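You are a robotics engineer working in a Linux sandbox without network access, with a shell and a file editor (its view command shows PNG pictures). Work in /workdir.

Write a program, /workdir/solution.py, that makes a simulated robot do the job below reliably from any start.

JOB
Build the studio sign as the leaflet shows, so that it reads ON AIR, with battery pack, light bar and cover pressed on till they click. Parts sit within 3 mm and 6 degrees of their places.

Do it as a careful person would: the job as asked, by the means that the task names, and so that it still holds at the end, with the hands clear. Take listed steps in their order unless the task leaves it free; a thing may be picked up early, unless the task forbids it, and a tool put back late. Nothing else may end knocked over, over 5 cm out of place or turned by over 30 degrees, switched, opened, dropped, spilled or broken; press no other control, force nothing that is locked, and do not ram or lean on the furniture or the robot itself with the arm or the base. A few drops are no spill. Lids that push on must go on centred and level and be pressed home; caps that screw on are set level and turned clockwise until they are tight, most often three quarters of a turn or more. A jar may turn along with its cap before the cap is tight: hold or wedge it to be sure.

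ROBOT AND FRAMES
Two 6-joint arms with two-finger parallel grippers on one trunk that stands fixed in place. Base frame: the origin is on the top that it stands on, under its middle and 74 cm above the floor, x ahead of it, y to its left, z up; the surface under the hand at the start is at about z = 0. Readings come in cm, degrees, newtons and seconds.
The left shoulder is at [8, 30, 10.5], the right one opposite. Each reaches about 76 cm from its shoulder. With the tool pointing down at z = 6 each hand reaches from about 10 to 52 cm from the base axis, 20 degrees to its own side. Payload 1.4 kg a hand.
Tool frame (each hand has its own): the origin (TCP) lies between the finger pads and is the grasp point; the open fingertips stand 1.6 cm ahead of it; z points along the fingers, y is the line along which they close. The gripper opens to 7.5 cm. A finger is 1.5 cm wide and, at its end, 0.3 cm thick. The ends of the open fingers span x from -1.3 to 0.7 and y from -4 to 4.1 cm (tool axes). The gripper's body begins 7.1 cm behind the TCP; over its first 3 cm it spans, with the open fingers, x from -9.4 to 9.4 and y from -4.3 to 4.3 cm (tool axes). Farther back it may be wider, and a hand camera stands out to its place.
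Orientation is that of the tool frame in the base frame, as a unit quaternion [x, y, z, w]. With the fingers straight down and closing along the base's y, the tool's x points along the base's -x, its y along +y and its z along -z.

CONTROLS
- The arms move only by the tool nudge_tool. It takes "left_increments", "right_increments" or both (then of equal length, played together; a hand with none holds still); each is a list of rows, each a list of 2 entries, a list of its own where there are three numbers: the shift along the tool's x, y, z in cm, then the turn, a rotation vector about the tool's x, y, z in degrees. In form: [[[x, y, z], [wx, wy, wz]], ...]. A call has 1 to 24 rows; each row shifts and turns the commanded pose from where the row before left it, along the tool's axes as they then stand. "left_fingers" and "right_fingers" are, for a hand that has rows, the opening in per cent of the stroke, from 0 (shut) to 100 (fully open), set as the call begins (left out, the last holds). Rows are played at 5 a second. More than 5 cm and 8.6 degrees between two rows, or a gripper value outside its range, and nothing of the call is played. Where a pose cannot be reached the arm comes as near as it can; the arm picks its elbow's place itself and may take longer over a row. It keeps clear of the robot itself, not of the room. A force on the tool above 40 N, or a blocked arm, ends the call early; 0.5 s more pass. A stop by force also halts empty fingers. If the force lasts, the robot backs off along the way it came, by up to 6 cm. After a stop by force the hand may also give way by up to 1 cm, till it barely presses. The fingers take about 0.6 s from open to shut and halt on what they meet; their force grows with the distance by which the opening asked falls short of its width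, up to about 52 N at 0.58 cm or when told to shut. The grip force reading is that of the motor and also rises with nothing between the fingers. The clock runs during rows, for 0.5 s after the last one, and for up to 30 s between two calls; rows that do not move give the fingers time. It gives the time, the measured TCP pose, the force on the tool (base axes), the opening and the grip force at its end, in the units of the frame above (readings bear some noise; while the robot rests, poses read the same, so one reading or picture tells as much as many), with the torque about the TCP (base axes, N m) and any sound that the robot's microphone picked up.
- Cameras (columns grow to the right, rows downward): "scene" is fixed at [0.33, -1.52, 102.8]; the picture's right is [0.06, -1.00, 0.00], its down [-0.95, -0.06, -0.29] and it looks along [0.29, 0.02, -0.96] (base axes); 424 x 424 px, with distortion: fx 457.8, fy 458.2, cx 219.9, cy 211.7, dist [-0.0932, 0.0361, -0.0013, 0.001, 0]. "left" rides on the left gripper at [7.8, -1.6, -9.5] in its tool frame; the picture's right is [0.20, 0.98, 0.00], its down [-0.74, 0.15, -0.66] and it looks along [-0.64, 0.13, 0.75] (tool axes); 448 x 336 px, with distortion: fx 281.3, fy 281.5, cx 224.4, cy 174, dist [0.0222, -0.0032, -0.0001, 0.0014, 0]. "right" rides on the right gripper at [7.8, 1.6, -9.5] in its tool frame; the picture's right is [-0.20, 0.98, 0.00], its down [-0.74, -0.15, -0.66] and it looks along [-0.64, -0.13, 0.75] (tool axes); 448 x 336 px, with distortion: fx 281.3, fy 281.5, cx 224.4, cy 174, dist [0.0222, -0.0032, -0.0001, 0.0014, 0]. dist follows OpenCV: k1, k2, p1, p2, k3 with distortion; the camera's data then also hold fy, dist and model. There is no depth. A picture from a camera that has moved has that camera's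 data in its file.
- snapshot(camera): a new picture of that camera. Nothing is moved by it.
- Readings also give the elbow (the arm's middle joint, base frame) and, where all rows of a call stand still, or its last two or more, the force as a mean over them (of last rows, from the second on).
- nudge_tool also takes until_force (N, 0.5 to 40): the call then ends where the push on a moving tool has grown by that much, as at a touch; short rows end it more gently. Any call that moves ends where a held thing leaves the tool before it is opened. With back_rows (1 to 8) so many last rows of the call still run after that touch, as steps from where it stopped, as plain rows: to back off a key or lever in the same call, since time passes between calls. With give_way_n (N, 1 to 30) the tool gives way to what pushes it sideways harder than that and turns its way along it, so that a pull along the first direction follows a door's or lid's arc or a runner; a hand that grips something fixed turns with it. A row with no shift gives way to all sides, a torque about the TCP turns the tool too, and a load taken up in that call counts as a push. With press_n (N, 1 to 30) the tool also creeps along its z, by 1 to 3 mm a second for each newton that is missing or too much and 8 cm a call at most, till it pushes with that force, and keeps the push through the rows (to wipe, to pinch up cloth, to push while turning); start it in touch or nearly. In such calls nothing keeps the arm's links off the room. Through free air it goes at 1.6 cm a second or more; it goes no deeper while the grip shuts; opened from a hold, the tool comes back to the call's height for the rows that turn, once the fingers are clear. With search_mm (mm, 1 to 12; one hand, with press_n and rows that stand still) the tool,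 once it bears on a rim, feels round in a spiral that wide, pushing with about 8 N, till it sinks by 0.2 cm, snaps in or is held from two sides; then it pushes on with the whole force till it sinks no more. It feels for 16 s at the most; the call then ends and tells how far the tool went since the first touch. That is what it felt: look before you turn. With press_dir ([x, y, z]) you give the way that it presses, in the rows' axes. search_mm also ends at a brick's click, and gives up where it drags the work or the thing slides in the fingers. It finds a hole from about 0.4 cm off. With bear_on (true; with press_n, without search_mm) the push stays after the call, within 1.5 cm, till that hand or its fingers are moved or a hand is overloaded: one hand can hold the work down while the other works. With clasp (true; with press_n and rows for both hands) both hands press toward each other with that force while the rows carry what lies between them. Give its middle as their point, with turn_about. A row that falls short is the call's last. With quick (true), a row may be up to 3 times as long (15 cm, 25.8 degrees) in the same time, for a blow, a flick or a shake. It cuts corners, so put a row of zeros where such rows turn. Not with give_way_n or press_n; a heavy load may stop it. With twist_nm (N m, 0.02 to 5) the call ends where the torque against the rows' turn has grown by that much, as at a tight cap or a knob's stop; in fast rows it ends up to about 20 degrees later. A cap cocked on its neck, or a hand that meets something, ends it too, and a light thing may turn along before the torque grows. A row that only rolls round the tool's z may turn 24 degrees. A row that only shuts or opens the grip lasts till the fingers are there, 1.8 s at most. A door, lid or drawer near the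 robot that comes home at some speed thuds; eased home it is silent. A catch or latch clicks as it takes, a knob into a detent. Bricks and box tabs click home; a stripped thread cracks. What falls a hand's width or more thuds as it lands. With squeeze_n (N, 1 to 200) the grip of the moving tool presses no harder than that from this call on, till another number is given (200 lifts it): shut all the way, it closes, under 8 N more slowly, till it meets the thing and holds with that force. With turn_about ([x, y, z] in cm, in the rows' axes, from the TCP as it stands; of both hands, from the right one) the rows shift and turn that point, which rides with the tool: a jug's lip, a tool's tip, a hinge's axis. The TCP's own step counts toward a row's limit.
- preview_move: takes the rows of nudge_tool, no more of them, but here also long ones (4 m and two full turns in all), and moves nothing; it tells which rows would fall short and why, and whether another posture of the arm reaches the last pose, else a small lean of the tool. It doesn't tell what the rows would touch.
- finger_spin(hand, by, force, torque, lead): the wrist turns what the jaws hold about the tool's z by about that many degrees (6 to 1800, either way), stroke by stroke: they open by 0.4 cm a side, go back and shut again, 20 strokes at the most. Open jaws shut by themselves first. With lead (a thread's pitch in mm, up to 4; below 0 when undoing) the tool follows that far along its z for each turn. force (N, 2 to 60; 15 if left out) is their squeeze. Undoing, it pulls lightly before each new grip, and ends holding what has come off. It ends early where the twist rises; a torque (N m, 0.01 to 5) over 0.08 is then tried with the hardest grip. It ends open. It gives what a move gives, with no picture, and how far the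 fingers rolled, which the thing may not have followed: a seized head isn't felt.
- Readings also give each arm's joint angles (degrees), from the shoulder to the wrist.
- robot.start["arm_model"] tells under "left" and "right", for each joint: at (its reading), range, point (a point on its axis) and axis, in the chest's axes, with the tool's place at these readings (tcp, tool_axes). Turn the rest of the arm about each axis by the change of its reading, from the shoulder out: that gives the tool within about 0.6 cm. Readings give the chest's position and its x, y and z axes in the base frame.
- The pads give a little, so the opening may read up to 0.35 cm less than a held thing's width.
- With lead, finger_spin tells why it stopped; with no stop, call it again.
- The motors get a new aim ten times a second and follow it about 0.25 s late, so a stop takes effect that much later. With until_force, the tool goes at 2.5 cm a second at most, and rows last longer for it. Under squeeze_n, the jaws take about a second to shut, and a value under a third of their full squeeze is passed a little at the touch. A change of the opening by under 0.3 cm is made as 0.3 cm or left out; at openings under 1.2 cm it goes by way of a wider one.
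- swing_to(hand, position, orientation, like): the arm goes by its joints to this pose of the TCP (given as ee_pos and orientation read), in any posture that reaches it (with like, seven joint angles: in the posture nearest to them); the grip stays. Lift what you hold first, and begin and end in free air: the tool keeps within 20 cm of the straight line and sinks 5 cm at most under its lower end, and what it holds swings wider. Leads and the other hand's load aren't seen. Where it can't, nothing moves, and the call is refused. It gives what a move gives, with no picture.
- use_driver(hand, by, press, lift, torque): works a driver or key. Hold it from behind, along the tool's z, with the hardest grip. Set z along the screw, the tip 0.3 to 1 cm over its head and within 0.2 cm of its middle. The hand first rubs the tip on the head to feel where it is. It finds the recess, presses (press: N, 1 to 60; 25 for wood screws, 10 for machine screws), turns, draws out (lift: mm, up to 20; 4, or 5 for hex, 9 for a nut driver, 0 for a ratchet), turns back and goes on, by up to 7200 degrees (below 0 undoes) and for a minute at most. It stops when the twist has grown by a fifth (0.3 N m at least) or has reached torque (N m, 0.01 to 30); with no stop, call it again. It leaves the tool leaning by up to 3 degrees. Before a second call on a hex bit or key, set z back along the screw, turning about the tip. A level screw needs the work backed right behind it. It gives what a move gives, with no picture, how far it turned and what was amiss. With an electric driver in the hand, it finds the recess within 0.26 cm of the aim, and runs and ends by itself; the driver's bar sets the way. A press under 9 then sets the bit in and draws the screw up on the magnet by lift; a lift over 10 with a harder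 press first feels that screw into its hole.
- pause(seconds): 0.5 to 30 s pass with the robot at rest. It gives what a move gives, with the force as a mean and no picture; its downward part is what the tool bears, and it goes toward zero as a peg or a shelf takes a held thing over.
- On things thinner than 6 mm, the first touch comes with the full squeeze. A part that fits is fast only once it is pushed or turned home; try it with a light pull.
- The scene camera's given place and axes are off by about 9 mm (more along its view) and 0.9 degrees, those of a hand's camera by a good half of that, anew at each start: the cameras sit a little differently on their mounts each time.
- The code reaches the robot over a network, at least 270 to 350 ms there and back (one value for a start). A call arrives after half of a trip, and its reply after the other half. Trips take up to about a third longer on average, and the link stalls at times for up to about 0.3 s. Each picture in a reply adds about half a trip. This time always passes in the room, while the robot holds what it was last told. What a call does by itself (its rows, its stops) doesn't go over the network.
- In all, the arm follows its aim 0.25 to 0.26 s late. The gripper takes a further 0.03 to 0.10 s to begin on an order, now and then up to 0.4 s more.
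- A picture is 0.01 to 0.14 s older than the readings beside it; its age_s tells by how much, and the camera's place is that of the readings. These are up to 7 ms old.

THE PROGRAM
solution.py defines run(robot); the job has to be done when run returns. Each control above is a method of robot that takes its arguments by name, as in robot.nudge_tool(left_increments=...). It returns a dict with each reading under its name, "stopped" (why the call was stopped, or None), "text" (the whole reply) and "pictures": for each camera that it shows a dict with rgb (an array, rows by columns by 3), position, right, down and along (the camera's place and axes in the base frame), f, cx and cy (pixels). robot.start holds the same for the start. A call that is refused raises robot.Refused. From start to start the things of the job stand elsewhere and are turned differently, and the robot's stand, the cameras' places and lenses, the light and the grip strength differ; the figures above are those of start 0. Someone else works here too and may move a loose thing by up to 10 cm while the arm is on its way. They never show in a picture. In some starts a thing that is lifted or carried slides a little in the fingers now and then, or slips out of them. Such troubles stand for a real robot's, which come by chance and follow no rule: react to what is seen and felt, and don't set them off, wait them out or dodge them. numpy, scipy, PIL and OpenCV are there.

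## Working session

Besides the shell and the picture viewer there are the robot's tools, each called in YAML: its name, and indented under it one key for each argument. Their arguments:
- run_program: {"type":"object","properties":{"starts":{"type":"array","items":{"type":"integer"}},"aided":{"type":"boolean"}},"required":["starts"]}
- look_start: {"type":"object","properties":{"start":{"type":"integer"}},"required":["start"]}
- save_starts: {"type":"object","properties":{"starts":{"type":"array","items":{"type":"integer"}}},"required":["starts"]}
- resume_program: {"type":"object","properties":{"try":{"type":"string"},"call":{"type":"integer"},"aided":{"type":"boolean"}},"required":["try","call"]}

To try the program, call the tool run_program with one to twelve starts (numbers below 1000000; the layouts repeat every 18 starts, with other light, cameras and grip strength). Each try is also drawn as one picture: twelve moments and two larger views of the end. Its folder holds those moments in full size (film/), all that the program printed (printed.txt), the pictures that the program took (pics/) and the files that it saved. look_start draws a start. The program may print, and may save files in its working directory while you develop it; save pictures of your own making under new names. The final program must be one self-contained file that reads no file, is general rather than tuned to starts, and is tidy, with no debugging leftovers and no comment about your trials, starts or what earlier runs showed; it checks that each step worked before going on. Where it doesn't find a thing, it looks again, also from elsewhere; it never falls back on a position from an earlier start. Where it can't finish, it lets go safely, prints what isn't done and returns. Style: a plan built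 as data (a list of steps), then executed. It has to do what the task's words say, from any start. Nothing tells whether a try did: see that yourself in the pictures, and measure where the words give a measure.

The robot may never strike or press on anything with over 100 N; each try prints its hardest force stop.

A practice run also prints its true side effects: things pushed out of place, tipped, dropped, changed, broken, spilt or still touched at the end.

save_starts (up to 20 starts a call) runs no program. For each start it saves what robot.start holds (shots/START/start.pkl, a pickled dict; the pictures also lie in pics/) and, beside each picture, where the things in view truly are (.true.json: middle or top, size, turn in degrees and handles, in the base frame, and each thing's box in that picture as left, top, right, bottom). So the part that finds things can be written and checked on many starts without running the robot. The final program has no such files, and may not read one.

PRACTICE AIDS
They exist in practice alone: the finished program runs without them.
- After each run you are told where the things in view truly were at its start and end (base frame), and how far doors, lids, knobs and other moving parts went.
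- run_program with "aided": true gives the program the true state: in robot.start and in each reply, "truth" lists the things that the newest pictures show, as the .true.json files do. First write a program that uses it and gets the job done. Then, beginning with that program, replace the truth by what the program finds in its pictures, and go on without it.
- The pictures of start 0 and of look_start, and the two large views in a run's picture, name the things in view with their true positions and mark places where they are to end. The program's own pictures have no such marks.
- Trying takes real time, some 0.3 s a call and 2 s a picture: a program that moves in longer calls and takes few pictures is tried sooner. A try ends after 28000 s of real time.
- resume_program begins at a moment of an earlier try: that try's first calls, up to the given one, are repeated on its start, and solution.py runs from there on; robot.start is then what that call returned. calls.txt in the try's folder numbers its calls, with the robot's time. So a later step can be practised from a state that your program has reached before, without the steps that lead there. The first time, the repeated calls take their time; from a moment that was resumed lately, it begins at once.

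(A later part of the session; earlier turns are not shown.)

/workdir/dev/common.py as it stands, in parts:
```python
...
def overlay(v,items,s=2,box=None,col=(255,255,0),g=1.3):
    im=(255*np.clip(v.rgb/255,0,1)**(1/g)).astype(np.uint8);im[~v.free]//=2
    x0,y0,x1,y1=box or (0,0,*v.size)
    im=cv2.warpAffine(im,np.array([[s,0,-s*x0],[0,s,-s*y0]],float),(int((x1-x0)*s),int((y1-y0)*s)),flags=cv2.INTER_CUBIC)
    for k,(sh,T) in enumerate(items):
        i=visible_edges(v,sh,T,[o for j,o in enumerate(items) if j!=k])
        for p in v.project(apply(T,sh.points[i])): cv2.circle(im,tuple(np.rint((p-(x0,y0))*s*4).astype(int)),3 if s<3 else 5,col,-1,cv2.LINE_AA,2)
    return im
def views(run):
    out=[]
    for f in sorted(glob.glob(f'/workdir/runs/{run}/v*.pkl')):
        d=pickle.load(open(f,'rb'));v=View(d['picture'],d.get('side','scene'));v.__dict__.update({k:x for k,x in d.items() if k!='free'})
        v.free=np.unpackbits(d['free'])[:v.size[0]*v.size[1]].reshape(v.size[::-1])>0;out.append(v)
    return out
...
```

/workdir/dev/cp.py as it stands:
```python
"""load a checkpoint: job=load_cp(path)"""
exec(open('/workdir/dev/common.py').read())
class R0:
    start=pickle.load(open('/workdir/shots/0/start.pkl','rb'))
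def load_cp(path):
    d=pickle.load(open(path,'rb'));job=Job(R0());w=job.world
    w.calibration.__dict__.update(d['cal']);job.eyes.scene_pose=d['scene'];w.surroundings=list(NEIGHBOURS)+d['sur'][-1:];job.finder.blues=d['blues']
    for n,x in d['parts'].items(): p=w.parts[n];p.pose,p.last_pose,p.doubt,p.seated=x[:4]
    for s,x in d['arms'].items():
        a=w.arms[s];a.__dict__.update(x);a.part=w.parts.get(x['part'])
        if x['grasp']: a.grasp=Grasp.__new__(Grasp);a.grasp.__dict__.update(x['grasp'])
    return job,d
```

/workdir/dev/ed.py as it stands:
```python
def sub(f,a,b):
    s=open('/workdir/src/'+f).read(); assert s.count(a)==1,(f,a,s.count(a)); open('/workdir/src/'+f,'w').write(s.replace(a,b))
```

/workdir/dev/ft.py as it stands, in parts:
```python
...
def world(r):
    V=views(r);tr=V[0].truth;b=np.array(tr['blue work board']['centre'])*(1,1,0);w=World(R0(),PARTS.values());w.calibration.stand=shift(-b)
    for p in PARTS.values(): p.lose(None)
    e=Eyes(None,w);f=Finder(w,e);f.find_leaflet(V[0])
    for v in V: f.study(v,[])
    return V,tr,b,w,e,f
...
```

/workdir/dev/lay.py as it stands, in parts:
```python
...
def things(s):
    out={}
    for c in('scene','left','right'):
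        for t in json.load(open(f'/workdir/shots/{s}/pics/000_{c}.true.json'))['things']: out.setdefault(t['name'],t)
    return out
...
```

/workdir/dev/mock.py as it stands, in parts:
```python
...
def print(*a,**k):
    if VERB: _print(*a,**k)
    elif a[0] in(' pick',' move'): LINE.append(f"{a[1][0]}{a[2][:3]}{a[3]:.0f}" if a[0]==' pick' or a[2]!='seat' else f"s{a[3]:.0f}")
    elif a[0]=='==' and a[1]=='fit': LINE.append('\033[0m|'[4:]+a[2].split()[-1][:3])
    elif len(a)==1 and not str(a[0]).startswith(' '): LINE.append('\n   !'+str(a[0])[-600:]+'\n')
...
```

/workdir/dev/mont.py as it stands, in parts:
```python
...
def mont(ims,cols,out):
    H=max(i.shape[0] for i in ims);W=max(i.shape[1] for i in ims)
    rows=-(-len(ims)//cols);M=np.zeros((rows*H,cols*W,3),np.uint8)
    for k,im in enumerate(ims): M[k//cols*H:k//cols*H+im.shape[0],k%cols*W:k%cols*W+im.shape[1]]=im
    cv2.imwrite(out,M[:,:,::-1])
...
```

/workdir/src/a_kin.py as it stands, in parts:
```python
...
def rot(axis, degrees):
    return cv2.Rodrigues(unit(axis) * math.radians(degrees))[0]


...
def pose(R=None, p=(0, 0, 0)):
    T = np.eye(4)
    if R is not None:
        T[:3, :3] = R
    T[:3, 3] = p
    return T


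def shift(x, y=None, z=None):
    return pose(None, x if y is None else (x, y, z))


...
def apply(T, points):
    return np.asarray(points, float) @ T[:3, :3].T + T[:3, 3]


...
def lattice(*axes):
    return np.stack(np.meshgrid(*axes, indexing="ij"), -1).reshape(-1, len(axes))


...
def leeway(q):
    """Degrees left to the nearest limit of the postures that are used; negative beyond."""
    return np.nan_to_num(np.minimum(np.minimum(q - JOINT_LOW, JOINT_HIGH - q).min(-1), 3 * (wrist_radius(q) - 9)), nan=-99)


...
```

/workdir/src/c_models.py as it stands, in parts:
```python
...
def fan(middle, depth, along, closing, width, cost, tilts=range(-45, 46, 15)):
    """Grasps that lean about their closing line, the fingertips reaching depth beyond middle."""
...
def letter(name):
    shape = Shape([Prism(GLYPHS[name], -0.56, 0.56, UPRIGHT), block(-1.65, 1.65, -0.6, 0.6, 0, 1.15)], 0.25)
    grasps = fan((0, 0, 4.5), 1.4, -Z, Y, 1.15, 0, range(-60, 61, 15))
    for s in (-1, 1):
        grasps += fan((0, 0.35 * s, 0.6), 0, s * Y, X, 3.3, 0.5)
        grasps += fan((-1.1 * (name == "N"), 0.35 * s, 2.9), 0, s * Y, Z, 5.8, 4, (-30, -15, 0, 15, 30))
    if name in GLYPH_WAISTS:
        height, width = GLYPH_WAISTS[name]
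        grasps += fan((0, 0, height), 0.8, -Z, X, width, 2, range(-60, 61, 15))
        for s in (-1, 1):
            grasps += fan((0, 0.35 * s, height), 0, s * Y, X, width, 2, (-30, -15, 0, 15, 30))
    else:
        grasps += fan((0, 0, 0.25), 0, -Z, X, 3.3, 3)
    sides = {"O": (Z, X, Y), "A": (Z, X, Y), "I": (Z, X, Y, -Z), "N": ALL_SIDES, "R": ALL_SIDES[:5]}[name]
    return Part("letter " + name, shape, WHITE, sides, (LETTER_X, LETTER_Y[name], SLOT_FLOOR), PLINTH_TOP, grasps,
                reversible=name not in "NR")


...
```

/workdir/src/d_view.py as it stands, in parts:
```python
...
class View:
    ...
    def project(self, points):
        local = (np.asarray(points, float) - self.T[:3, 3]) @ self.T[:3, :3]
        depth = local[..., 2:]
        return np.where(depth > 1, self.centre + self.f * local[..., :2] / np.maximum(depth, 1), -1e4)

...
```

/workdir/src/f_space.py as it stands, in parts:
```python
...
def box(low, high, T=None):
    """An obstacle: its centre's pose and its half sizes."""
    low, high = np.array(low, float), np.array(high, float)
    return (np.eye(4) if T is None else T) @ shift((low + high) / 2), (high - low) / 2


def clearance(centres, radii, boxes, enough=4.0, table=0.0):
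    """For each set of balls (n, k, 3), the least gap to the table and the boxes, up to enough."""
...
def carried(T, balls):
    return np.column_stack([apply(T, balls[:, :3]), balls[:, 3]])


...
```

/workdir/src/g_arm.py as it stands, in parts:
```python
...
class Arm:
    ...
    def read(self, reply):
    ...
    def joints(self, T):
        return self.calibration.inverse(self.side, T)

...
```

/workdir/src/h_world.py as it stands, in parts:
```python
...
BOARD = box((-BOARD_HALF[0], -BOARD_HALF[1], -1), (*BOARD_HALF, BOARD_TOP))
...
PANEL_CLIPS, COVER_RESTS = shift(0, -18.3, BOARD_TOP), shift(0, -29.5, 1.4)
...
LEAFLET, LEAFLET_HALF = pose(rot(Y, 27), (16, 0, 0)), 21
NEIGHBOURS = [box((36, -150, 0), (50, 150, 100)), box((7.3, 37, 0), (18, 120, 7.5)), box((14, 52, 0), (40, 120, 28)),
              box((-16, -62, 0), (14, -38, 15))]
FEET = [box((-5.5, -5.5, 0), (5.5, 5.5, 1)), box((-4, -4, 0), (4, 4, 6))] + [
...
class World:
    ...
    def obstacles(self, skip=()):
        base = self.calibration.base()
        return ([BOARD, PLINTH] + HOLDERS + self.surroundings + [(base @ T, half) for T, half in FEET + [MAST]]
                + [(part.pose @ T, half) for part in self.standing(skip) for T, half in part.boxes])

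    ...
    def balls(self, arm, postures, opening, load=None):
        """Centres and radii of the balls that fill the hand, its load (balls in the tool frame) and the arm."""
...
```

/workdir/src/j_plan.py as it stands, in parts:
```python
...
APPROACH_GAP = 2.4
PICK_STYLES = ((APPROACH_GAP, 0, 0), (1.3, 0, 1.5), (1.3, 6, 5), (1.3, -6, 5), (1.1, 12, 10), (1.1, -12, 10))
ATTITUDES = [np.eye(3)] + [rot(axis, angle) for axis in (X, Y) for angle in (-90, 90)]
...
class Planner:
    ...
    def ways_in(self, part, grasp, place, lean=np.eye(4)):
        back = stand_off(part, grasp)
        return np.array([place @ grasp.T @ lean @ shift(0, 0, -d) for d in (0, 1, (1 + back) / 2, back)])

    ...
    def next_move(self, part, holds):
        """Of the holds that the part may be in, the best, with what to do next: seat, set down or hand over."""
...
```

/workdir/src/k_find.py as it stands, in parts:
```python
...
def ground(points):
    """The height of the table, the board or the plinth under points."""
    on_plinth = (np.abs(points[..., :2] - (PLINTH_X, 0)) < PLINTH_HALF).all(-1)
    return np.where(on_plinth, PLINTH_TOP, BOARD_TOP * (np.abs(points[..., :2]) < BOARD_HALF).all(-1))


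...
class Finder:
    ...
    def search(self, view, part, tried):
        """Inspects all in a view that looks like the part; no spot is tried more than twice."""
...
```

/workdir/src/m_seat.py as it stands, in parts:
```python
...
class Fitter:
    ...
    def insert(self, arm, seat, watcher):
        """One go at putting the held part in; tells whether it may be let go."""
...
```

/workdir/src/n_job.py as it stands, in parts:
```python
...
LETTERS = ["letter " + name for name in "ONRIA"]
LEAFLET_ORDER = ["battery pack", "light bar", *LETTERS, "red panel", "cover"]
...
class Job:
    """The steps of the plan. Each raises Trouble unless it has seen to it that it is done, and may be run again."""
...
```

View /workdir/v/m.png

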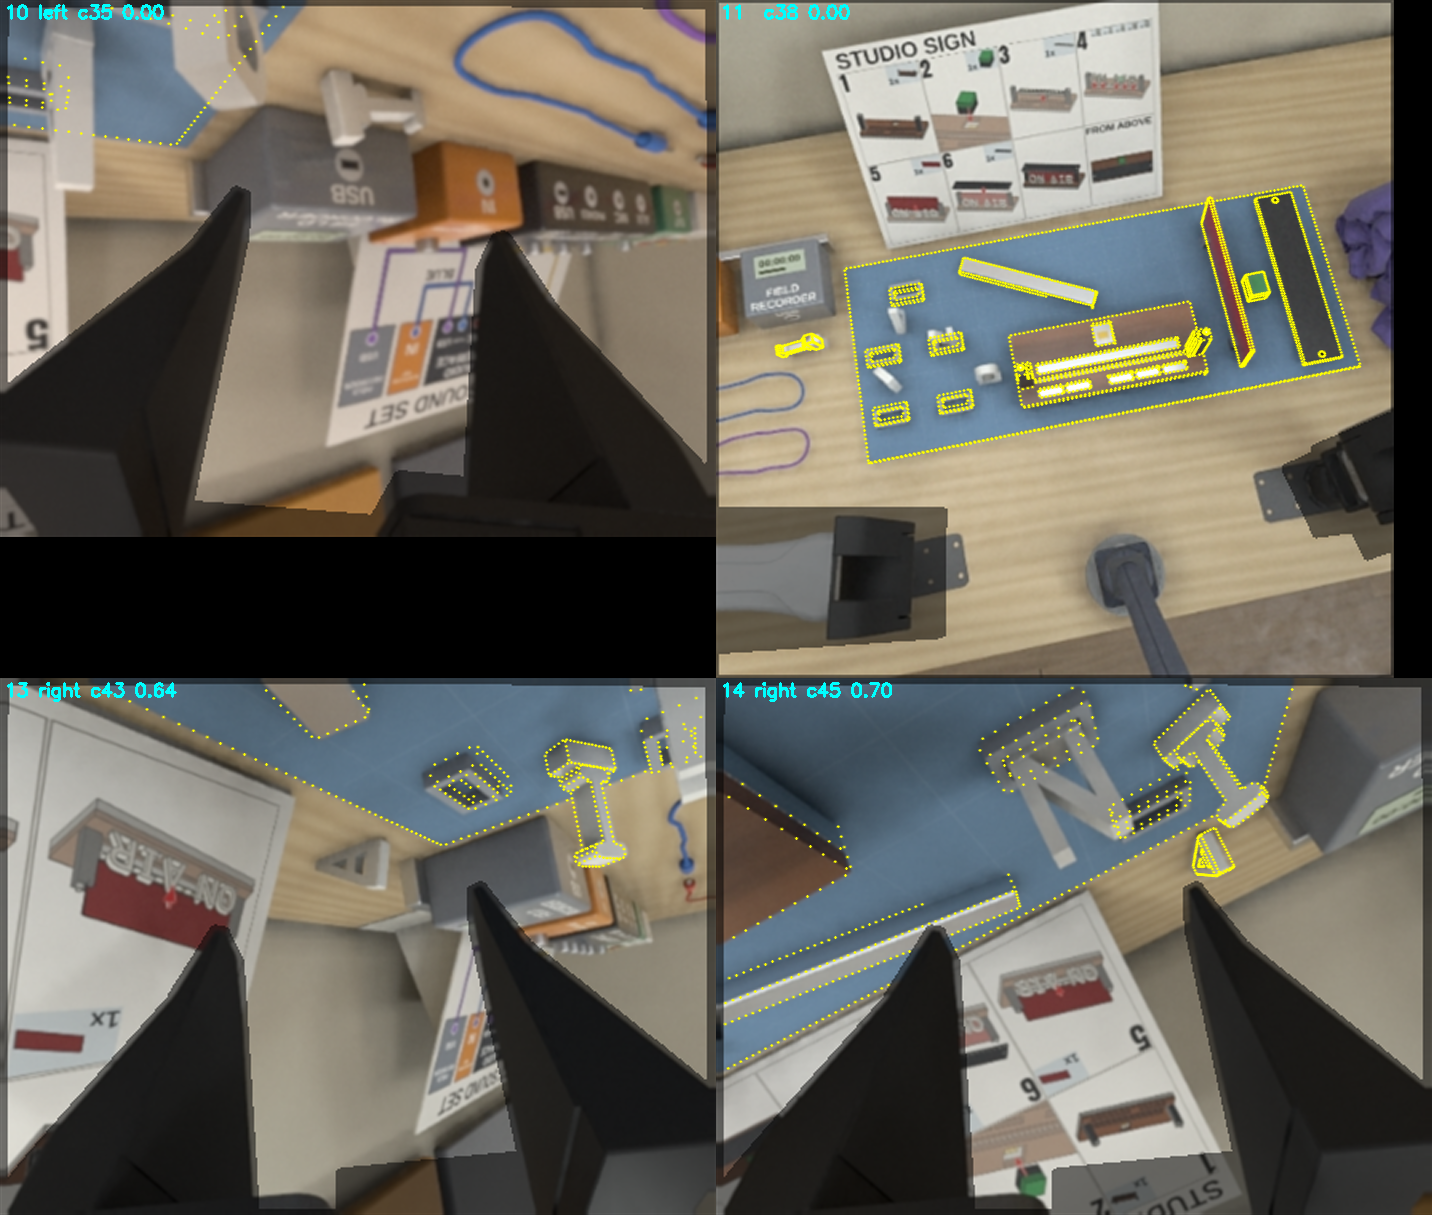

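```bash
cd /workdir; export OMP_NUM_THREADS=1 OPENBLAS_NUM_THREADS=1; cat dev/lay.py; cat > /tmp/p.py <<'E'
exec(open('/workdir/dev/cp.py').read())
for f,n in (('031_start110/cp_0264','letter I'),('031_start117/cp_0352','letter A')):
    job,d=load_cp(f'/workdir/runs/{f}.pkl');p=job.world.parts[n];P=job.planner
    picks=P.picks(p,p.pose,p.grasps);print(n,apply(p.pose,p.middle),len(picks),[(o.arm.side,round(o.cost,1),o.grasp.width,o.grasp.T[:3,2].round(1)) for o in picks[:8]])
    ob=job.world.obstacles([p])
    for arm in job.world.arms.values():
      for g in p.grasps:
        if (p.pose@g.T)[2,2]<-0.3:
            tools=P.ways_in(p,g,p.pose);lw=leeway(arm.joints(tools)).min()
            if lw>-5:
                c,r,_=job.world.balls(arm,arm.joints(tools),g.width+1.3);r=r+.4*(r>1.5)
                rooms=[clearance(c,r,[b],2,table=-99).min() for b in ob];k=int(np.argmin(rooms))
                print('  ',arm.side,g.width,g.T[:3,2],'dir',(p.pose@g.T)[:3,2],'lw %.0f'%lw,'room %.2f'%rooms[k],ob[k][0][:3,3],'table %.2f'%clearance(c,r,[],2).min())
    print({k:(t['centre'],t.get('size'),t.get('yaw')) for k,t in d['truth'].items() if 'letter' not in k})
E
python3 /tmp/p.py
```

```text
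import json,glob
def things(s):
    out={}
    for c in('scene','left','right'):
        for t in json.load(open(f'/workdir/shots/{s}/pics/000_{c}.true.json'))['things']: out.setdefault(t['name'],t)
    return out
if __name__=='__main__':
  for s in range(18):
    T=things(s);b=T['blue work board']['centre']
    l=f'{s:2d} B{b[0]:.0f},{b[1]:.0f} '
    for n,k in[('O','o-shaped letter'),('N','n-shaped letter'),('A','a-shaped letter'),('I','i-shaped letter'),('R','r-shaped letter'),('bar','light bar'),('bat','battery pack')]:
        t=T.get(k)
        l+=f"{n}:?? " if not t else f"{n}({t['centre'][0]:.0f},{t['centre'][1]:.0f},{t['centre'][2]:.1f} y{t['yaw']:.0f} t{t['tilt']}) "
    for k in('red panel','sign cover'):
        t=T.get(k); l+= '?' if not t else f"[{t['centre'][0]-b[0]:.1f},{t['centre'][1]-b[1]:.1f} y{t['yaw']:.0f} t{t['tilt']}]"
    print(l)
letter I [ 3.62 42.55  1.51] 0 []
   left 1.15 [-0.87  0.   -0.5 ] dir [ 0.04 -0.61 -0.79] lw 3 room -1.84 [12.65 78.5   3.75] table -0.19
   left 1.15 [-0.87  0.   -0.5 ] dir [ 0.04 -0.61 -0.79] lw -2 room -0.71 [12.65 78.5   3.75] table -0.21
{'red panel': ([35.5, -22.3, 4.9], [22.7, 0.4, 8.5], 0.0), 'light bar': ([28.8, -4.0, 3.3], [20.0, 1.4, 2.2], 90.0), 'battery pack': ([32.1, -4.0, 3.6], [2.6, 3.2, 2.8], -89.0), 'sign cover': ([35.5, -33.5, 1.9], [26.0, 5.4, 0.9], 0.0), 'field recorder': ([48.0, 38.5, 3.1], [11.0, 10.0, 6.1], -90.0), 'purple t-shirt': ([36.3, -51.2, 4.4], None, None), 'blue lead': ([33.4, 49.5, 0.3], None, None), 'headphone amp': ([48.0, 51.5, 3.7], [9.0, 10.0, 7.4], -90.0), 'purple lead': ([25.5, 49.5, 0.3], None, None), 'blue work board': ([35.5, -4.0, 1.3], [70.0, 29.0, 2.6], -90.0), 'sign plinth': ([29.2, -4.0, 6.1], [26.0, 10.3, 11.0], -90.0), 'studio sign leaflet': ([61.7, 3.5, 13.3], [42.0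, 19.3, 26.5], -89.0), 'purple plug': ([27.6, 63.4, 0.6], [1.8, 1.1, 4.9], 0.0), 'blue plug': ([35.6, 64.5, 0.7], [1.4, 1.4, 7.0], 0.0), 'red plug': ([35.6, 77.5, 0.7], [1.4, 1.4, 7.0], -180.0), 'audio interface': ([48.0, 71.0, 3.9], [24.0, 10.0, 7.8], -90.0), 'wiring chart': ([64.2, 71.0, 13.9], [42.0, 17.0, 27.7], -90.0)}
letter A [20.2  30.92  1.11] 0 []
{'red panel': ([35.5, -22.3, 4.9], [22.7, 0.4, 8.5], 0.0), 'light bar': ([28.8, -4.0, 3.3], [20.0, 1.4, 2.2], 90.0), 'battery pack': ([32.1, -4.0, 3.6], [2.6, 3.2, 2.8], -90.0), 'sign cover': ([35.5, -33.5, 1.9], [26.0, 5.4, 0.9], 0.0), 'field recorder': ([48.0, 38.5, 3.1], [11.0, 10.0, 6.1], -90.0), 'purple t-shirt': ([36.3, -51.2, 4.4], None, None), 'blue lead': ([33.4, 49.5, 0.3], None, None), 'headphone amp': ([48.0, 51.5, 3.7], [9.0, 10.0, 7.4], -90.0), 'purple lead': ([25.5, 49.5, 0.3], None, None), 'blue work board': ([35.5, -4.0, 1.3], [70.0, 29.0, 2.6], -90.0), 'sign plinth': ([29.2, -4.0, 6.1], [26.0, 10.3, 11.0], -90.0), 'studio sign leaflet': ([61.0, -4.0, 13.3], [42.0, 19.3, 26.5], -90.0), 'purple plug': ([27.6, 63.4, 0.6], [1.8, 1.1, 4.9], 0.0), 'blue plug': ([31.4, 64.5, 0.7], [1.4, 1.4, 7.0], 0.0), 'audio interface': ([48.0, 71.0, 3.9], [24.0, 10.0, 7.8], -90.0), 'wiring chart': ([64.2, 71.0, 13.9], [42.0, 17.0, 27.7], -90.0)}
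```

```bash
cd /workdir; export OMP_NUM_THREADS=1 OPENBLAS_NUM_THREADS=1; cat > /tmp/l.py <<'E'
import sys;sys.path.insert(0,'/workdir/dev')
from lay import things
import numpy as np
for L in range(18):
    T={}
    for s in [L]+[s for s in range(200,259) if s%18==L]:
        for k,t in things(s).items(): T.setdefault(k,t)
    b=T['blue work board']['centre']
    l=f'{L:2d} B{b[0]:.0f},{b[1]:.0f} '
    for n,k in[('O','o-shaped letter'),('N','n-shaped letter'),('A','a-shaped letter'),('I','i-shaped letter'),('R','r-shaped letter'),('bar','light bar'),('bat','battery pack')]:
        t=T.get(k)
        l+=f"{n}:?? " if not t else f"{n}({t['centre'][0]-b[0]:.0f},{t['centre'][1]-b[1]:.0f},{t['centre'][2]:.1f} t{t['tilt']}) "
    for k in('field recorder','purple t-shirt','studio sign leaflet','wiring chart'):
        t=T.get(k); l+= '?' if not t else f"[{t['centre'][0]-b[0]:.1f},{t['centre'][1]-b[1]:.1f}]"
    print(l)
E
python3 /tmp/l.py
```

```text
 0 B36,-4 O(-14,21,3.5 t0) N(7,32,3.5 t0) A(18,32,0.6 t91) I(19,26,0.6 t91) R(-8,27,3.5 t0) bar(6,8,1.3 t90) bat(13,-13,2.0 t0) [12.5,42.5][0.8,-47.2][25.7,-0.2]?
 1 B36,-4 O(-16,16,2.9 t0) N(18,33,0.6 t91) A(14,25,3.5 t0) I(8,32,3.5 t0) R(-9,39,0.6 t91) bar(4,4,1.7 t0) bat(10,7,2.0 t0) [12.5,42.5][0.8,-47.2]??
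 2 B36,-4 O(-6,17,3.5 t0) N(0,22,3.5 t0) A(4,28,3.5 t0) I(4,42,1.4 t98) R(-4,30,3.5 t0) bar(7,9,1.3 t90) bat(-1,-23,2.0 t0) [12.5,42.5][0.8,-47.2]??
 3 B36,-4 O(-18,20,2.9 t0) N(14,33,3.5 t0) A(5,26,3.5 t0) I(-2,39,0.6 t91) R(-18,29,0.6 t91) bar(11,12,1.3 t90) bat(8,-3,2.0 t0) [12.5,42.5][0.8,-47.2]??
 4 B36,-14 O(-18,8,0.6 t91) N(14,34,3.5 t0) A(5,24,3.5 t0) I(9,22,3.5 t0) R(-14,25,3.5 t0) bar(7,-6,1.3 t90) bat(8,6,2.0 t0) [12.5,42.5]?[25.7,-0.1]?
 5 B36,-4 O(-21,19,2.9 t0) N(0,22,3.5 t0) A(12,33,3.5 t0) I(4,22,3.5 t0) R(-5,30,3.5 t0) bar(4,4,1.7 t0) bat(11,10,2.0 t0) [12.5,42.5][0.8,-47.2]??
 6 B36,-24 O(-3,18,3.5 t0) N(6,28,3.5 t0) A(13,27,3.5 t0) I(0,31,3.5 t0) R(-23,30,2.9 t0) bar(10,7,1.3 t90) bat(7,-13,2.0 t0) [12.5,42.5]???
 7 B36,-9 O(-18,6,2.9 t0) N(0,22,3.5 t0) A(18,30,0.6 t91) I(4,30,3.5 t0) R(-18,23,2.9 t0) bar(8,5,1.3 t90) bat(10,-9,2.0 t0) [12.5,42.5][0.8,-47.2]??
 8 B36,-24 O(-18,9,2.9 t0) N(5,23,3.5 t0) A(8,31,3.5 t0) I(14,32,3.5 t0) R(-28,29,2.9 t0) bar(9,6,1.3 t90) bat(11,-7,2.0 t0) [12.5,42.5]???
 9 B36,-4 O(-18,7,2.9 t0) N(0,22,3.5 t0) A(20,30,1.1 t106) I(4,29,3.5 t0) R(-17,20,0.9 t94) bar(7,7,1.3 t90) bat(8,-9,2.0 t0) [12.5,42.5][0.8,-47.2][25.5,0.0]?
10 B36,-9 O(-4,17,3.5 t0) N(8,31,3.5 t0) A(20,30,0.6 t91) I(13,33,3.5 t0) R(-17,33,2.9 t0) bar(6,8,1.3 t90) bat(13,-8,2.0 t0) [12.5,42.5][0.8,-47.2]??
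11 B36,-24 O(-7,18,3.5 t0) N(14,34,3.5 t0) A(4,26,3.5 t0) I(14,28,3.5 t0) R(-22,29,2.9 t0) bar(5,-4,1.3 t90) bat(11,-1,2.0 t0) [12.5,42.5]???
12 B36,6 O(-11,17,3.5 t0) N(18,27,0.6 t91) A(9,34,3.5 t0) I(4,22,3.5 t0) R(-22,40,2.9 t0) bar(9,-5,1.3 t90) bat(1,-23,2.0 t0) [12.5,42.5][0.7,-47.2][25.5,0.0]?
13 B36,-4 O(-5,23,3.5 t0) N(13,33,3.5 t0) A(12,26,3.5 t0) I(4,34,3.5 t0) R(-9,38,2.9 t0) bar(10,4,1.3 t90) bat(4,-2,2.0 t0) [12.5,42.5][0.8,-47.2][25.9,2.5]?
14 B30,-9 O(-17,3,0.9 t94) N(18,29,0.6 t91) A(14,24,3.5 t0) I(2,39,0.6 t91) R(-5,32,3.5 t0) bar(8,12,1.3 t90) bat(12,-2,2.0 t0) [12.5,42.5]?[25.5,0.0]?
15 B30,-9 O(-13,21,3.5 t0) N(19,32,0.6 t91) A(3,39,0.6 t91) I(6,26,3.5 t0) R(-6,25,3.5 t0) bar(11,-3,1.3 t90) bat(4,-1,2.0 t0) [12.5,42.5]?[25.8,-2.5]?
16 B36,-4 O(-13,17,3.5 t0) N(4,33,3.5 t0) A(10,22,3.5 t0) I(1,26,3.5 t0) R(-6,39,2.9 t0) bar(11,7,1.3 t90) bat(8,-8,2.0 t0) [12.5,42.5][0.8,-47.2][25.5,0.0]?
17 B30,-9 O(-6,18,3.5 t0) N(10,29,3.5 t0) A(14,24,3.5 t0) I(-0,28,3.5 t0) R(-24,23,2.9 t0) bar(6,2,1.3 t90) bat(12,11,2.0 t0) [12.5,42.5]?[25.5,0.0]?
```

```bash
cd /workdir; export OMP_NUM_THREADS=1 OPENBLAS_NUM_THREADS=1; cat > dev/mc.py <<'E'
"""planner Monte Carlo: python3 dev/mc.py seed n [part]"""
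exec(open('/workdir/dev/cp.py').read())
rng=np.random.default_rng(int(sys.argv[1]));bad=0;N=int(sys.argv[2]);t0=time.time()
BOARDS=[(35.5,-4)]*4+[(35.5,-14),(35.5,-24),(35.5,-9),(35.5,6),(30.5,-9)]
kind=sys.argv[3] if len(sys.argv)>3 else 'letter'
for k in range(N):
    job=Job(R0());w=job.world;b=BOARDS[rng.integers(len(BOARDS))]
    w.calibration.stand=shift(-b[0],-b[1],0);w.surroundings=NEIGHBOURS+[box((-0.3,-21.4,0),(15,21.4,30),LEAFLET)]
    w.parts["red panel"].pose=PANEL_CLIPS;w.parts["cover"].pose=COVER_RESTS
    name=LETTERS[rng.integers(5)] if kind=='letter' else kind;p=w.parts[name]
    for n in LEAFLET_ORDER[:LEAFLET_ORDER.index(name)]: w.parts[n].pose=w.parts[n].seats[0]
    while True:
        r=rng.integers(len(p.rests));xy=np.array([rng.uniform(-26,21),rng.uniform(0,43) if kind=='letter' else rng.uniform(-30,30),0])
        xy[2]=ground(xy);T=shift(xy)@pose(rot(Z,rng.uniform(0,360)))@p.rests[r]
        if xy[2]>1 or not 13<xy[0]+b[0]<57: continue
        balls=carried(T,p.balls)
        if clearance(balls[None,:,:3],balls[:,3],[o for o in w.obstacles([p]) if o is not BOARD],table=-9)[0]>float(os.environ.get('GAP',1.0)) and (ground(balls[:,:3])<=xy[2]).all(): break
    p.pose=T;t=time.time()
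    picks=job.planner.picks(p,T,p.grasps)
    try: m=job.planner.next_move(p,picks);res=f"{m.move} {m.cost:.0f}"
    except Trouble as e: res='NONE';bad+=1
    if res=='NONE' or os.environ.get('V'): print(k,name,'B',b,'at',xy.round(0),'base',(xy[:2]+b).round(0),'up',T[2,:3].round(1),'zdir',T[:2,2].round(1),'picks',len(picks),res,'%.1fs'%(time.time()-t),flush=True)
print('bad',bad,'of',N,'time',round(time.time()-t0))
E
python3 dev/mc.py 1 120 > /tmp/a.txt & python3 dev/mc.py 2 120 > /tmp/b.txt; wait; cat /tmp/a.txt /tmp/b.txt
```

```text
2 letter O B (30.5, -9) at [-16.  11.   0.] base [14.  2.] up [ 1.  0. -0.] zdir [-0.  1.] picks 0 NONE 0.3s
4 letter I B (35.5, -4) at [ 3. 39.  0.] base [38. 35.] up [ 1.   0.  -0.1] zdir [-1.  -0.2] picks 0 NONE 0.5s
12 letter I B (35.5, -4) at [-14.  33.   1.] base [22. 29.] up [ 1.   0.  -0.1] zdir [0.3 0.9] picks 0 NONE 0.5s
14 letter I B (35.5, -4) at [ 1. 42.  0.] base [37. 38.] up [ 1.   0.  -0.1] zdir [-0.2  1. ] picks 0 NONE 0.5s
21 letter A B (35.5, -4) at [-8. 16.  1.] base [27. 12.] up [ 1.   0.  -0.3] zdir [1. 0.] picks 0 NONE 0.3s
26 letter R B (30.5, -9) at [18. 27.  0.] base [48. 18.] up [ 1.  0. -0.] zdir [-0.7 -0.7] picks 2 NONE 1.1s
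34 letter N B (35.5, -4) at [-20.  35.   0.] base [15. 31.] up [-1.  0. -0.] zdir [-0.5  0.9] picks 0 NONE 0.3s
36 letter R B (35.5, -4) at [-3. 23.  1.] base [32. 19.] up [ 1.  0. -0.] zdir [-0.2 -1. ] picks 0 NONE 0.2s
50 letter I B (35.5, -4) at [-1. 16.  1.] base [35. 12.] up [ 1.   0.  -0.1] zdir [-0.7  0.7] picks 0 NONE 0.5s
55 letter N B (35.5, -14) at [ 6. 14.  1.] base [42.  0.] up [-1.  0. -0.] zdir [0.8 0.6] picks 0 NONE 0.2s
73 letter O B (35.5, -4) at [-22.   6.   0.] base [13.  2.] up [ 1.  0. -0.] zdir [-0.  1.] picks 0 NONE 0.4s
87 letter R B (35.5, -4) at [-17.  12.   0.] base [18.  8.] up [-1.  0. -0.] zdir [-1.  -0.3] picks 0 NONE 0.3s
91 letter R B (35.5, 6) at [-21.   5.   0.] base [15. 11.] up [-1.  0. -0.] zdir [-1.   0.2] picks 0 NONE 0.2s
92 letter A B (35.5, -24) at [ 6. 14.  1.] base [ 41. -10.] up [ 1.   0.  -0.3] zdir [-0.6  0.7] picks 0 NONE 0.3s
93 letter R B (35.5, -4) at [-2. 40.  0.] base [34. 36.] up [-1.  0. -0.] zdir [-0.2  1. ] picks 0 NONE 0.2s
97 letter N B (30.5, -9) at [19. 28.  0.] base [49. 19.] up [ 0.  0. -1.] zdir [0. 0.] picks 0 NONE 0.3s
103 letter R B (30.5, -9) at [-4. 20.  1.] base [26. 11.] up [-1.  0. -0.] zdir [0.4 0.9] picks 0 NONE 0.2s
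107 letter I B (35.5, -9) at [-15.  38.   0.] base [21. 29.] up [ 1.   0.  -0.1] zdir [-0.9 -0.5] picks 0 NONE 0.4s
109 letter R B (35.5, -4) at [13. 19.  1.] base [48. 15.] up [-1.  0. -0.] zdir [-0.5  0.9] picks 0 NONE 0.2s
112 letter N B (35.5, -24) at [5. 2. 1.] base [ 40. -22.] up [ 1.  0. -0.] zdir [ 1.  -0.1] picks 0 NONE 0.3s
118 letter A B (35.5, -4) at [-19.   3.   0.] base [16. -1.] up [ 1.   0.  -0.3] zdir [0.4 0.9] picks 0 NONE 0.3s
bad 21 of 120 time 85
2 letter I B (35.5, -4) at [-19.  19.   0.] base [17. 15.] up [ 1.   0.  -0.1] zdir [0.5 0.9] picks 0 NONE 0.5s
3 letter A B (35.5, -24) at [ 4. 42.  0.] base [39. 18.] up [ 1.   0.  -0.3] zdir [0.4 0.9] picks 0 NONE 0.2s
5 letter R B (35.5, -4) at [-21.   4.   0.] base [15.  0.] up [-1.  0. -0.] zdir [-0.3 -1. ] picks 0 NONE 0.2s
6 letter R B (35.5, -9) at [-5. 38.  0.] base [30. 29.] up [-1.  0. -0.] zdir [0.8 0.7] picks 0 NONE 0.2s
7 letter A B (35.5, -4) at [ 7. 15.  1.] base [42. 11.] up [ 1.   0.  -0.3] zdir [1.  0.1] picks 0 NONE 0.3s
9 letter R B (35.5, -24) at [-18.   8.   0.] base [ 18. -16.] up [ 1.  0. -0.] zdir [0.8 0.6] picks 0 NONE 0.2s
11 letter R B (35.5, -14) at [11.  1.  1.] base [ 46. -13.] up [-1.  0. -0.] zdir [ 0.3 -1. ] picks 0 NONE 0.2s
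17 letter A B (35.5, 6) at [-22.  11.   0.] base [14. 17.] up [ 1.   0.  -0.3] zdir [0.7 0.7] picks 0 NONE 0.3s
23 letter O B (35.5, -4) at [-19.  22.   0.] base [17. 18.] up [ 1.  0. -0.] zdir [0.4 0.9] picks 0 NONE 0.4s
24 letter R B (35.5, -4) at [ 7. 12.  1.] base [42.  8.] up [ 1.  0. -0.] zdir [ 1.  -0.1] picks 0 NONE 0.2s
25 letter A B (35.5, -4) at [-13.  42.   0.] base [23. 38.] up [ 1.   0.  -0.3] zdir [ 0.5 -0.8] picks 0 NONE 0.4s
29 letter I B (35.5, -24) at [9. 8. 1.] base [ 44. -16.] up [ 1.   0.  -0.1] zdir [ 0.3 -0.9] picks 0 NONE 0.3s
32 letter R B (35.5, -4) at [-12.  41.   0.] base [24. 37.] up [ 1.  0. -0.] zdir [-0.8 -0.6] picks 0 NONE 0.2s
34 letter O B (35.5, -4) at [12. 30.  1.] base [48. 26.] up [ 1.  0. -0.] zdir [ 0.7 -0.7] picks 0 NONE 0.4s
36 letter R B (35.5, -9) at [ 5. 23.  1.] base [40. 14.] up [-1.  0. -0.] zdir [ 0.4 -0.9] picks 0 NONE 0.2s
49 letter O B (35.5, -24) at [-5. 27.  1.] base [30.  3.] up [ 1.  0. -0.] zdir [ 0. -1.] picks 0 NONE 0.4s
50 letter R B (35.5, 6) at [17. 28.  0.] base [53. 34.] up [-1.  0. -0.] zdir [-0.8 -0.6] picks 0 NONE 0.2s
51 letter N B (35.5, -4) at [13. 16.  1.] base [48. 12.] up [ 1.  0. -0.] zdir [ 0.1 -1. ] picks 0 NONE 0.3s
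55 letter R B (35.5, -24) at [-13.  40.   0.] base [23. 16.] up [ 1.  0. -0.] zdir [0.8 0.6] picks 1 NONE 1.0s
57 letter A B (35.5, -4) at [-19.   9.   0.] base [17.  5.] up [ 1.   0.  -0.3] zdir [0.9 0.4] picks 0 NONE 0.3s
63 letter I B (35.5, 6) at [-21.  30.   0.] base [15. 36.] up [ 0.  0. -1.] zdir [0. 0.] picks 0 NONE 0.6s
68 letter R B (35.5, -9) at [-17.  42.   0.] base [18. 33.] up [-1.  0. -0.] zdir [0.7 0.7] picks 0 NONE 0.2s
70 letter O B (35.5, -4) at [ 4. 18.  1.] base [39. 14.] up [ 1.  0. -0.] zdir [-0.8 -0.6] picks 0 NONE 0.4s
72 letter N B (35.5, -24) at [4. 9. 1.] base [ 39. -15.] up [ 1.  0. -0.] zdir [-0.9 -0.3] picks 0 NONE 0.3s
75 letter I B (35.5, -4) at [21. 42.  0.] base [56. 38.] up [ 1.   0.  -0.1] zdir [-0.2 -1. ] picks 0 NONE 0.6s
79 letter I B (35.5, -9) at [3. 5. 1.] base [38. -4.] up [ 1.   0.  -0.1] zdir [ 0.2 -1. ] picks 0 NONE 0.5s
80 letter R B (35.5, -24) at [18. 25.  0.] base [54.  1.] up [-1.  0. -0.] zdir [-0.9  0.3] picks 0 NONE 0.2s
81 letter O B (35.5, -4) at [-9. 16.  1.] base [26. 12.] up [ 1.  0. -0.] zdir [-0.9  0.4] picks 0 NONE 0.4s
85 letter O B (30.5, -9) at [19. 32.  0.] base [50. 23.] up [ 1.  0. -0.] zdir [-1.  0.] picks 0 NONE 0.3s
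92 letter O B (35.5, -4) at [-10.  15.   1.] base [25. 11.] up [ 1.  0. -0.] zdir [ 1.  -0.3] picks 0 NONE 0.4s
93 letter I B (35.5, -9) at [11. 13.  1.] base [47.  4.] up [ 1.   0.  -0.1] zdir [ 1.  -0.2] picks 0 NONE 0.5s
96 letter O B (35.5, 6) at [-13.  34.   1.] base [22. 40.] up [ 1.  0. -0.] zdir [-0.6 -0.8] picks 0 NONE 0.3s
98 letter R B (30.5, -9) at [4. 8. 1.] base [35. -1.] up [ 1.  0. -0.] zdir [ 0.9 -0.5] picks 0 NONE 0.2s
100 letter R B (35.5, -14) at [-14.  40.   0.] base [22. 26.] up [-1.  0. -0.] zdir [0.9 0.5] picks 0 NONE 0.2s
103 letter I B (35.5, -4) at [-14.  17.   1.] base [21. 13.] up [ 1.   0.  -0.1] zdir [ 0.4 -0.9] picks 0 NONE 0.5s
104 letter A B (35.5, -4) at [ 4. 20.  1.] base [40. 16.] up [ 1.   0.  -0.3] zdir [-0.4 -0.9] picks 0 NONE 0.3s
112 letter R B (35.5, -24) at [-19.   2.   0.] base [ 17. -22.] up [-1.  0. -0.] zdir [0.1 1. ] picks 0 NONE 0.2s
bad 37 of 120 time 80
```

```bash
cd /workdir; export OMP_NUM_THREADS=1 OPENBLAS_NUM_THREADS=1; cat > /tmp/e.py <<'E'
exec(open('/workdir/dev/ed.py').read())
sub('c_models.py','''    grasps = fan((0, 0, 4.5), 1.4, -Z, Y, 1.15, 0, range(-60, 61, 15))
    for s in (-1, 1):
''','''    grasps = fan((0, 0, 4.5), 1.4, -Z, Y, 1.15, 0, range(-60, 61, 15)) + fan((0, 0, 1.4), 0.2, Z, Y, 1.15, 2, (-30, 0, 30))
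    for s in (-1, 1):
        grasps += fan((0, 0, 0.8), 0.1, s * X, Y, 1.15, 1) + fan((0, 0, 3.4), 0.4, s * X, Y, 1.15, 2)
''')
sub('j_plan.py','''PICK_STYLES = ((APPROACH_GAP, 0, 0), (1.3, 0, 1.5), (1.3, 6, 5), (1.3, -6, 5), (1.1, 12, 10), (1.1, -12, 10))''',
'''PICK_STYLES = ((APPROACH_GAP, 0, 0), (1.3, 0, 1.5), (1.3, 6, 5), (1.3, -6, 5), (1.2, 12, 10), (1.2, -12, 10),
               (1.6, 20, 17), (1.6, -20, 17))''')
sub('h_world.py','''box((14, 52, 0), (40, 120, 28)),
              box((-16, -62, 0), (14, -38, 15))]''','''box((14, 52, 0), (40, 120, 28)),
              box((18, 36.8, 0), (22, 120, 2.6)), box((-16, -62, 0), (14, -38, 15))]''')
E
python3 /tmp/e.py
python3 dev/mc.py 1 120 > /tmp/a.txt & python3 dev/mc.py 2 120 > /tmp/b.txt; wait; cat /tmp/a.txt /tmp/b.txt
cat > /tmp/r.py <<'E'
exec(open('/workdir/dev/common.py').read())
V=views('031_start109')+views('031_start117');ims=[];n=len(views('031_start109'))
for i in (10,14,16,n+13,n+14,13):
    v=V[i];im=overlay(v,[],1.3)
    for lo,hi,c in (((7.5,37.5,0),(17.5,47.5,6.1),(255,255,0)),((18,36.8,0),(20,60,2.0),(0,255,0))):
        P=lattice(*zip(lo,hi));px=v.project(P)*1.3
        for a in range(8):
            for b in range(a):
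                if (P[a]!=P[b]).sum()==1: cv2.line(im,tuple(px[a].astype(int)),tuple(px[b].astype(int)),c,1)
    ims.append(im)
mont(ims,3,'/workdir/v/m.png')
E
python3 /tmp/r.py
```

```text
bad 0 of 120 time 111
63 letter I B (35.5, 6) at [-21.  30.   0.] base [15. 36.] up [ 0.  0. -1.] zdir [0. 0.] picks 0 NONE 0.8s
bad 1 of 120 time 112
```

View /workdir/v/m.png

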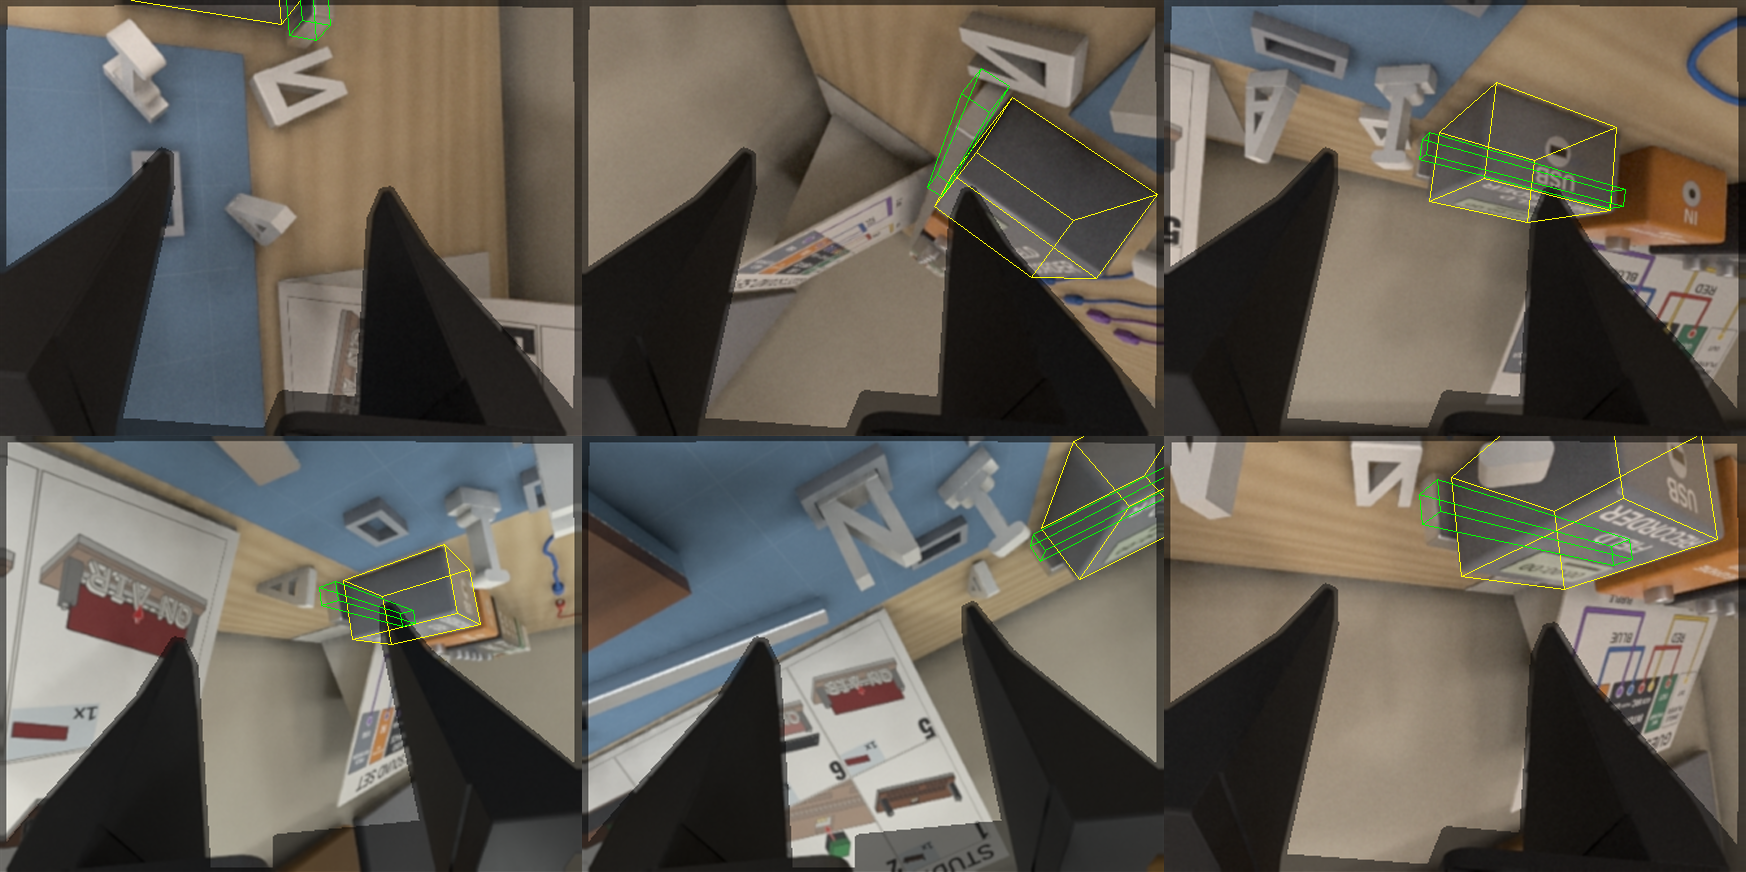

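```bash
cd /workdir; cat > /tmp/f.py <<'E'
import glob,re,numpy as np
rows=[]
for f in sorted(glob.glob('/workdir/runs/0[23][0-9]_*/log.txt')):
    if f<'/workdir/runs/027': continue
    L=open(f).read().split('\n');ins=[]
    for l in L:
        if ' inspect ' in l:
            g=re.findall(r'\| (\w+) up\[.*?\] m(\S+) e(\S+) c(\S+) s(\S+)',l);ins.append((g,float(l.split(' f')[-1])))
        elif ' found ' in l and ins:
            t=re.search(r'truth(\??)\[(.*?)\]',l)
            err=np.linalg.norm(list(map(float,t.group(2).split()))) if t else -1
            name=l.split('found ')[1].split(' truth')[0].split()[-1]
            c=[(float(g[0][1])-(float(g[1][1]) if len(g)>1 else 0),float(g[0][2]),float(g[0][3]),fa) for g,fa in ins[-4:] if g[0][0]==name]
            if c: rows.append((f.split('/')[3],name,len(ins),err,*c[-1]))
            ins=[]
print(len(rows))
for r in rows:
    if r[4]<3 or r[5]<0.58 or r[3]>1.2: print(r[0],r[1],'n',r[2],'err %.1f lead %.1f e %.2f c %.2f f %.2f'%r[3:])
E
python3 /tmp/f.py
```

```text
170
029_start13 panel n 3 err 0.2 lead 11.1 e 0.50 c 0.83 f 0.76
029_start17 R n 4 err 0.1 lead 0.6 e 0.59 c 0.82 f 0.86
029_start17 panel n 8 err 0.2 lead 2.6 e 0.71 c 0.88 f 0.63
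029_start3 panel n 3 err 0.1 lead 13.8 e 0.51 c 0.85 f 0.66
029_start4 O n 8 err 2.4 lead 5.4 e 0.67 c 0.42 f 0.68
031_start109 R n 4 err 27.6 lead 0.1 e 0.07 c 0.00 f 0.01
031_start109 A n 5 err 26.9 lead 1.8 e 0.37 c 0.69 f 0.88
031_start110 I n 1 err 0.9 lead 5.5 e 0.57 c 0.71 f 0.72
031_start110 bar n 2 err 1.9 lead 5.0 e 0.69 c 1.00 f 0.66
031_start114 pack n 1 err 1.2 lead 5.3 e 0.86 c 0.75 f 0.81
031_start117 bar n 4 err 0.8 lead 0.9 e 0.91 c 0.99 f 0.44
031_start119 panel n 2 err 0.1 lead 12.3 e 0.53 c 0.85 f 0.67
```

```bash
cd /workdir; for s in 110 122 116; do echo == $s; grep -E "  ! " runs/031_start$s/log.txt | grep -v "heard" | cut -c1-420 | head -12; done
```

```text
== 110
v033     ! 129  ['left hand out of reach, approached as far as the arm can: row 19 (row 19: the arm would meet the other arm; short by 0.7 cm and 1.0 degrees)']
== 122
v065     ! 282  ['left hand out of reach, approached as far as the arm can: row 3 (row 3: the arm would meet the other arm; short by 0.3 cm and 6.0 degrees)']
v065     ! 287  ['left hand out of reach, approached as far as the arm can: row 16 (row 16: the arm would meet the other arm; short by 1.0 cm and 2.0 degrees)']
v067     ! 296  ['right hand out of reach, approached as far as the arm can: row 1 (row 1: the arm would meet the other arm; short by 0.4 cm and 1.0 degrees)']
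v069     ! 300  ['right hand out of reach, approached as far as the arm can: row 1 (row 1: the arm would meet the other arm; short by 0.8 cm and 1.0 degrees)']
v069     ! 301  ['right hand out of reach, approached as far as the arm can: row 1 (row 1: the arm would meet the other arm; short by 1.1 cm and 1.0 degrees)']
v093     ! 401  ['left hand out of reach, approached as far as the arm can: row 17 (row 17: the arm would meet the other arm; short by 0.8 cm and 2.0 degrees)']
v093     ! 406  ['left hand out of reach, approached as far as the arm can: row 17 (row 17: the arm would meet the other arm; short by 0.8 cm and 2.0 degrees)']
v093     ! 411  ['left hand out of reach, approached as far as the arm can: row 17 (row 17: the arm would meet the other arm; short by 0.7 cm and 1.0 degrees)']
v097     ! 424  ['right hand out of reach, approached as far as the arm can: row 1 (row 1: the arm would meet the other arm; short by 0.5 cm and 2.0 degrees)']
v101     ! 431  ['right hand out of reach, approached as far as the arm can: row 1 (row 1: the arm would meet the other arm; short by 0.4 cm and 1.0 degrees)']
v105     ! 443  ['right hand out of reach, approached as far as the arm can: row 3 (row 3: the arm would meet the other arm; short by 0.4 cm and 1.0 degrees)']
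== 116
v094     ! 408  ['right hand out of reach, approached as far as the arm can: row 1 (row 1: the arm would meet the other arm; short by 1.3 cm and 4.0 degrees)']
v096     ! 412  ['right hand out of reach, approached as far as the arm can: row 1 (row 1: the arm would meet the other arm; short by 0.5 cm and 2.0 degrees)']
v096     ! 413  ['right hand out of reach, approached as far as the arm can: row 1 (row 1: the arm would meet the other arm; short by 0.5 cm and 1.0 degrees)']
v100     ! 424  ['right hand out of reach, approached as far as the arm can: row 1 (row 1: the arm would meet the other arm; short by 0.7 cm and 2.0 degrees)']
v100     ! 425  ['right hand out of reach, approached as far as the arm can: row 1 (row 1: the arm would meet the other arm; short by 0.5 cm and 1.0 degrees)']
v104     ! 438  ['right hand out of reach, approached as far as the arm can: row 1 (row 1: the arm would meet the other arm; short by 1.6 cm and 6.0 degrees)']
v104     ! 439  ['right hand out of reach, approached as far as the arm can: row 1 (row 1: the arm would meet the other arm; short by 0.4 cm and 1.0 degrees)']
v108     ! 452  ['right hand out of reach, approached as far as the arm can: row 1 (row 1: the arm would meet the other arm; short by 2.0 cm and 5.0 degrees)']
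v108     ! 453  ['right hand out of reach, approached as far as the arm can: row 2 (row 2: the arm would meet the other arm; short by 0.4 cm and 0.0 degrees)']
v110     ! 461  ['right hand out of reach, approached as far as the arm can: row 3 (row 3: the arm would meet the other arm; short by 0.4 cm and 1.0 degrees)']
v112     ! 465  ['right hand out of reach, approached as far as the arm can: row 1 (row 1: the arm would meet the other arm; short by 1.0 cm and 2.0 degrees)']
v112     ! 466  ['right hand out of reach, approached as far as the arm can: row 1 (row 1: the arm would meet the other arm; short by 0.4 cm and 1.0 degrees)']
```

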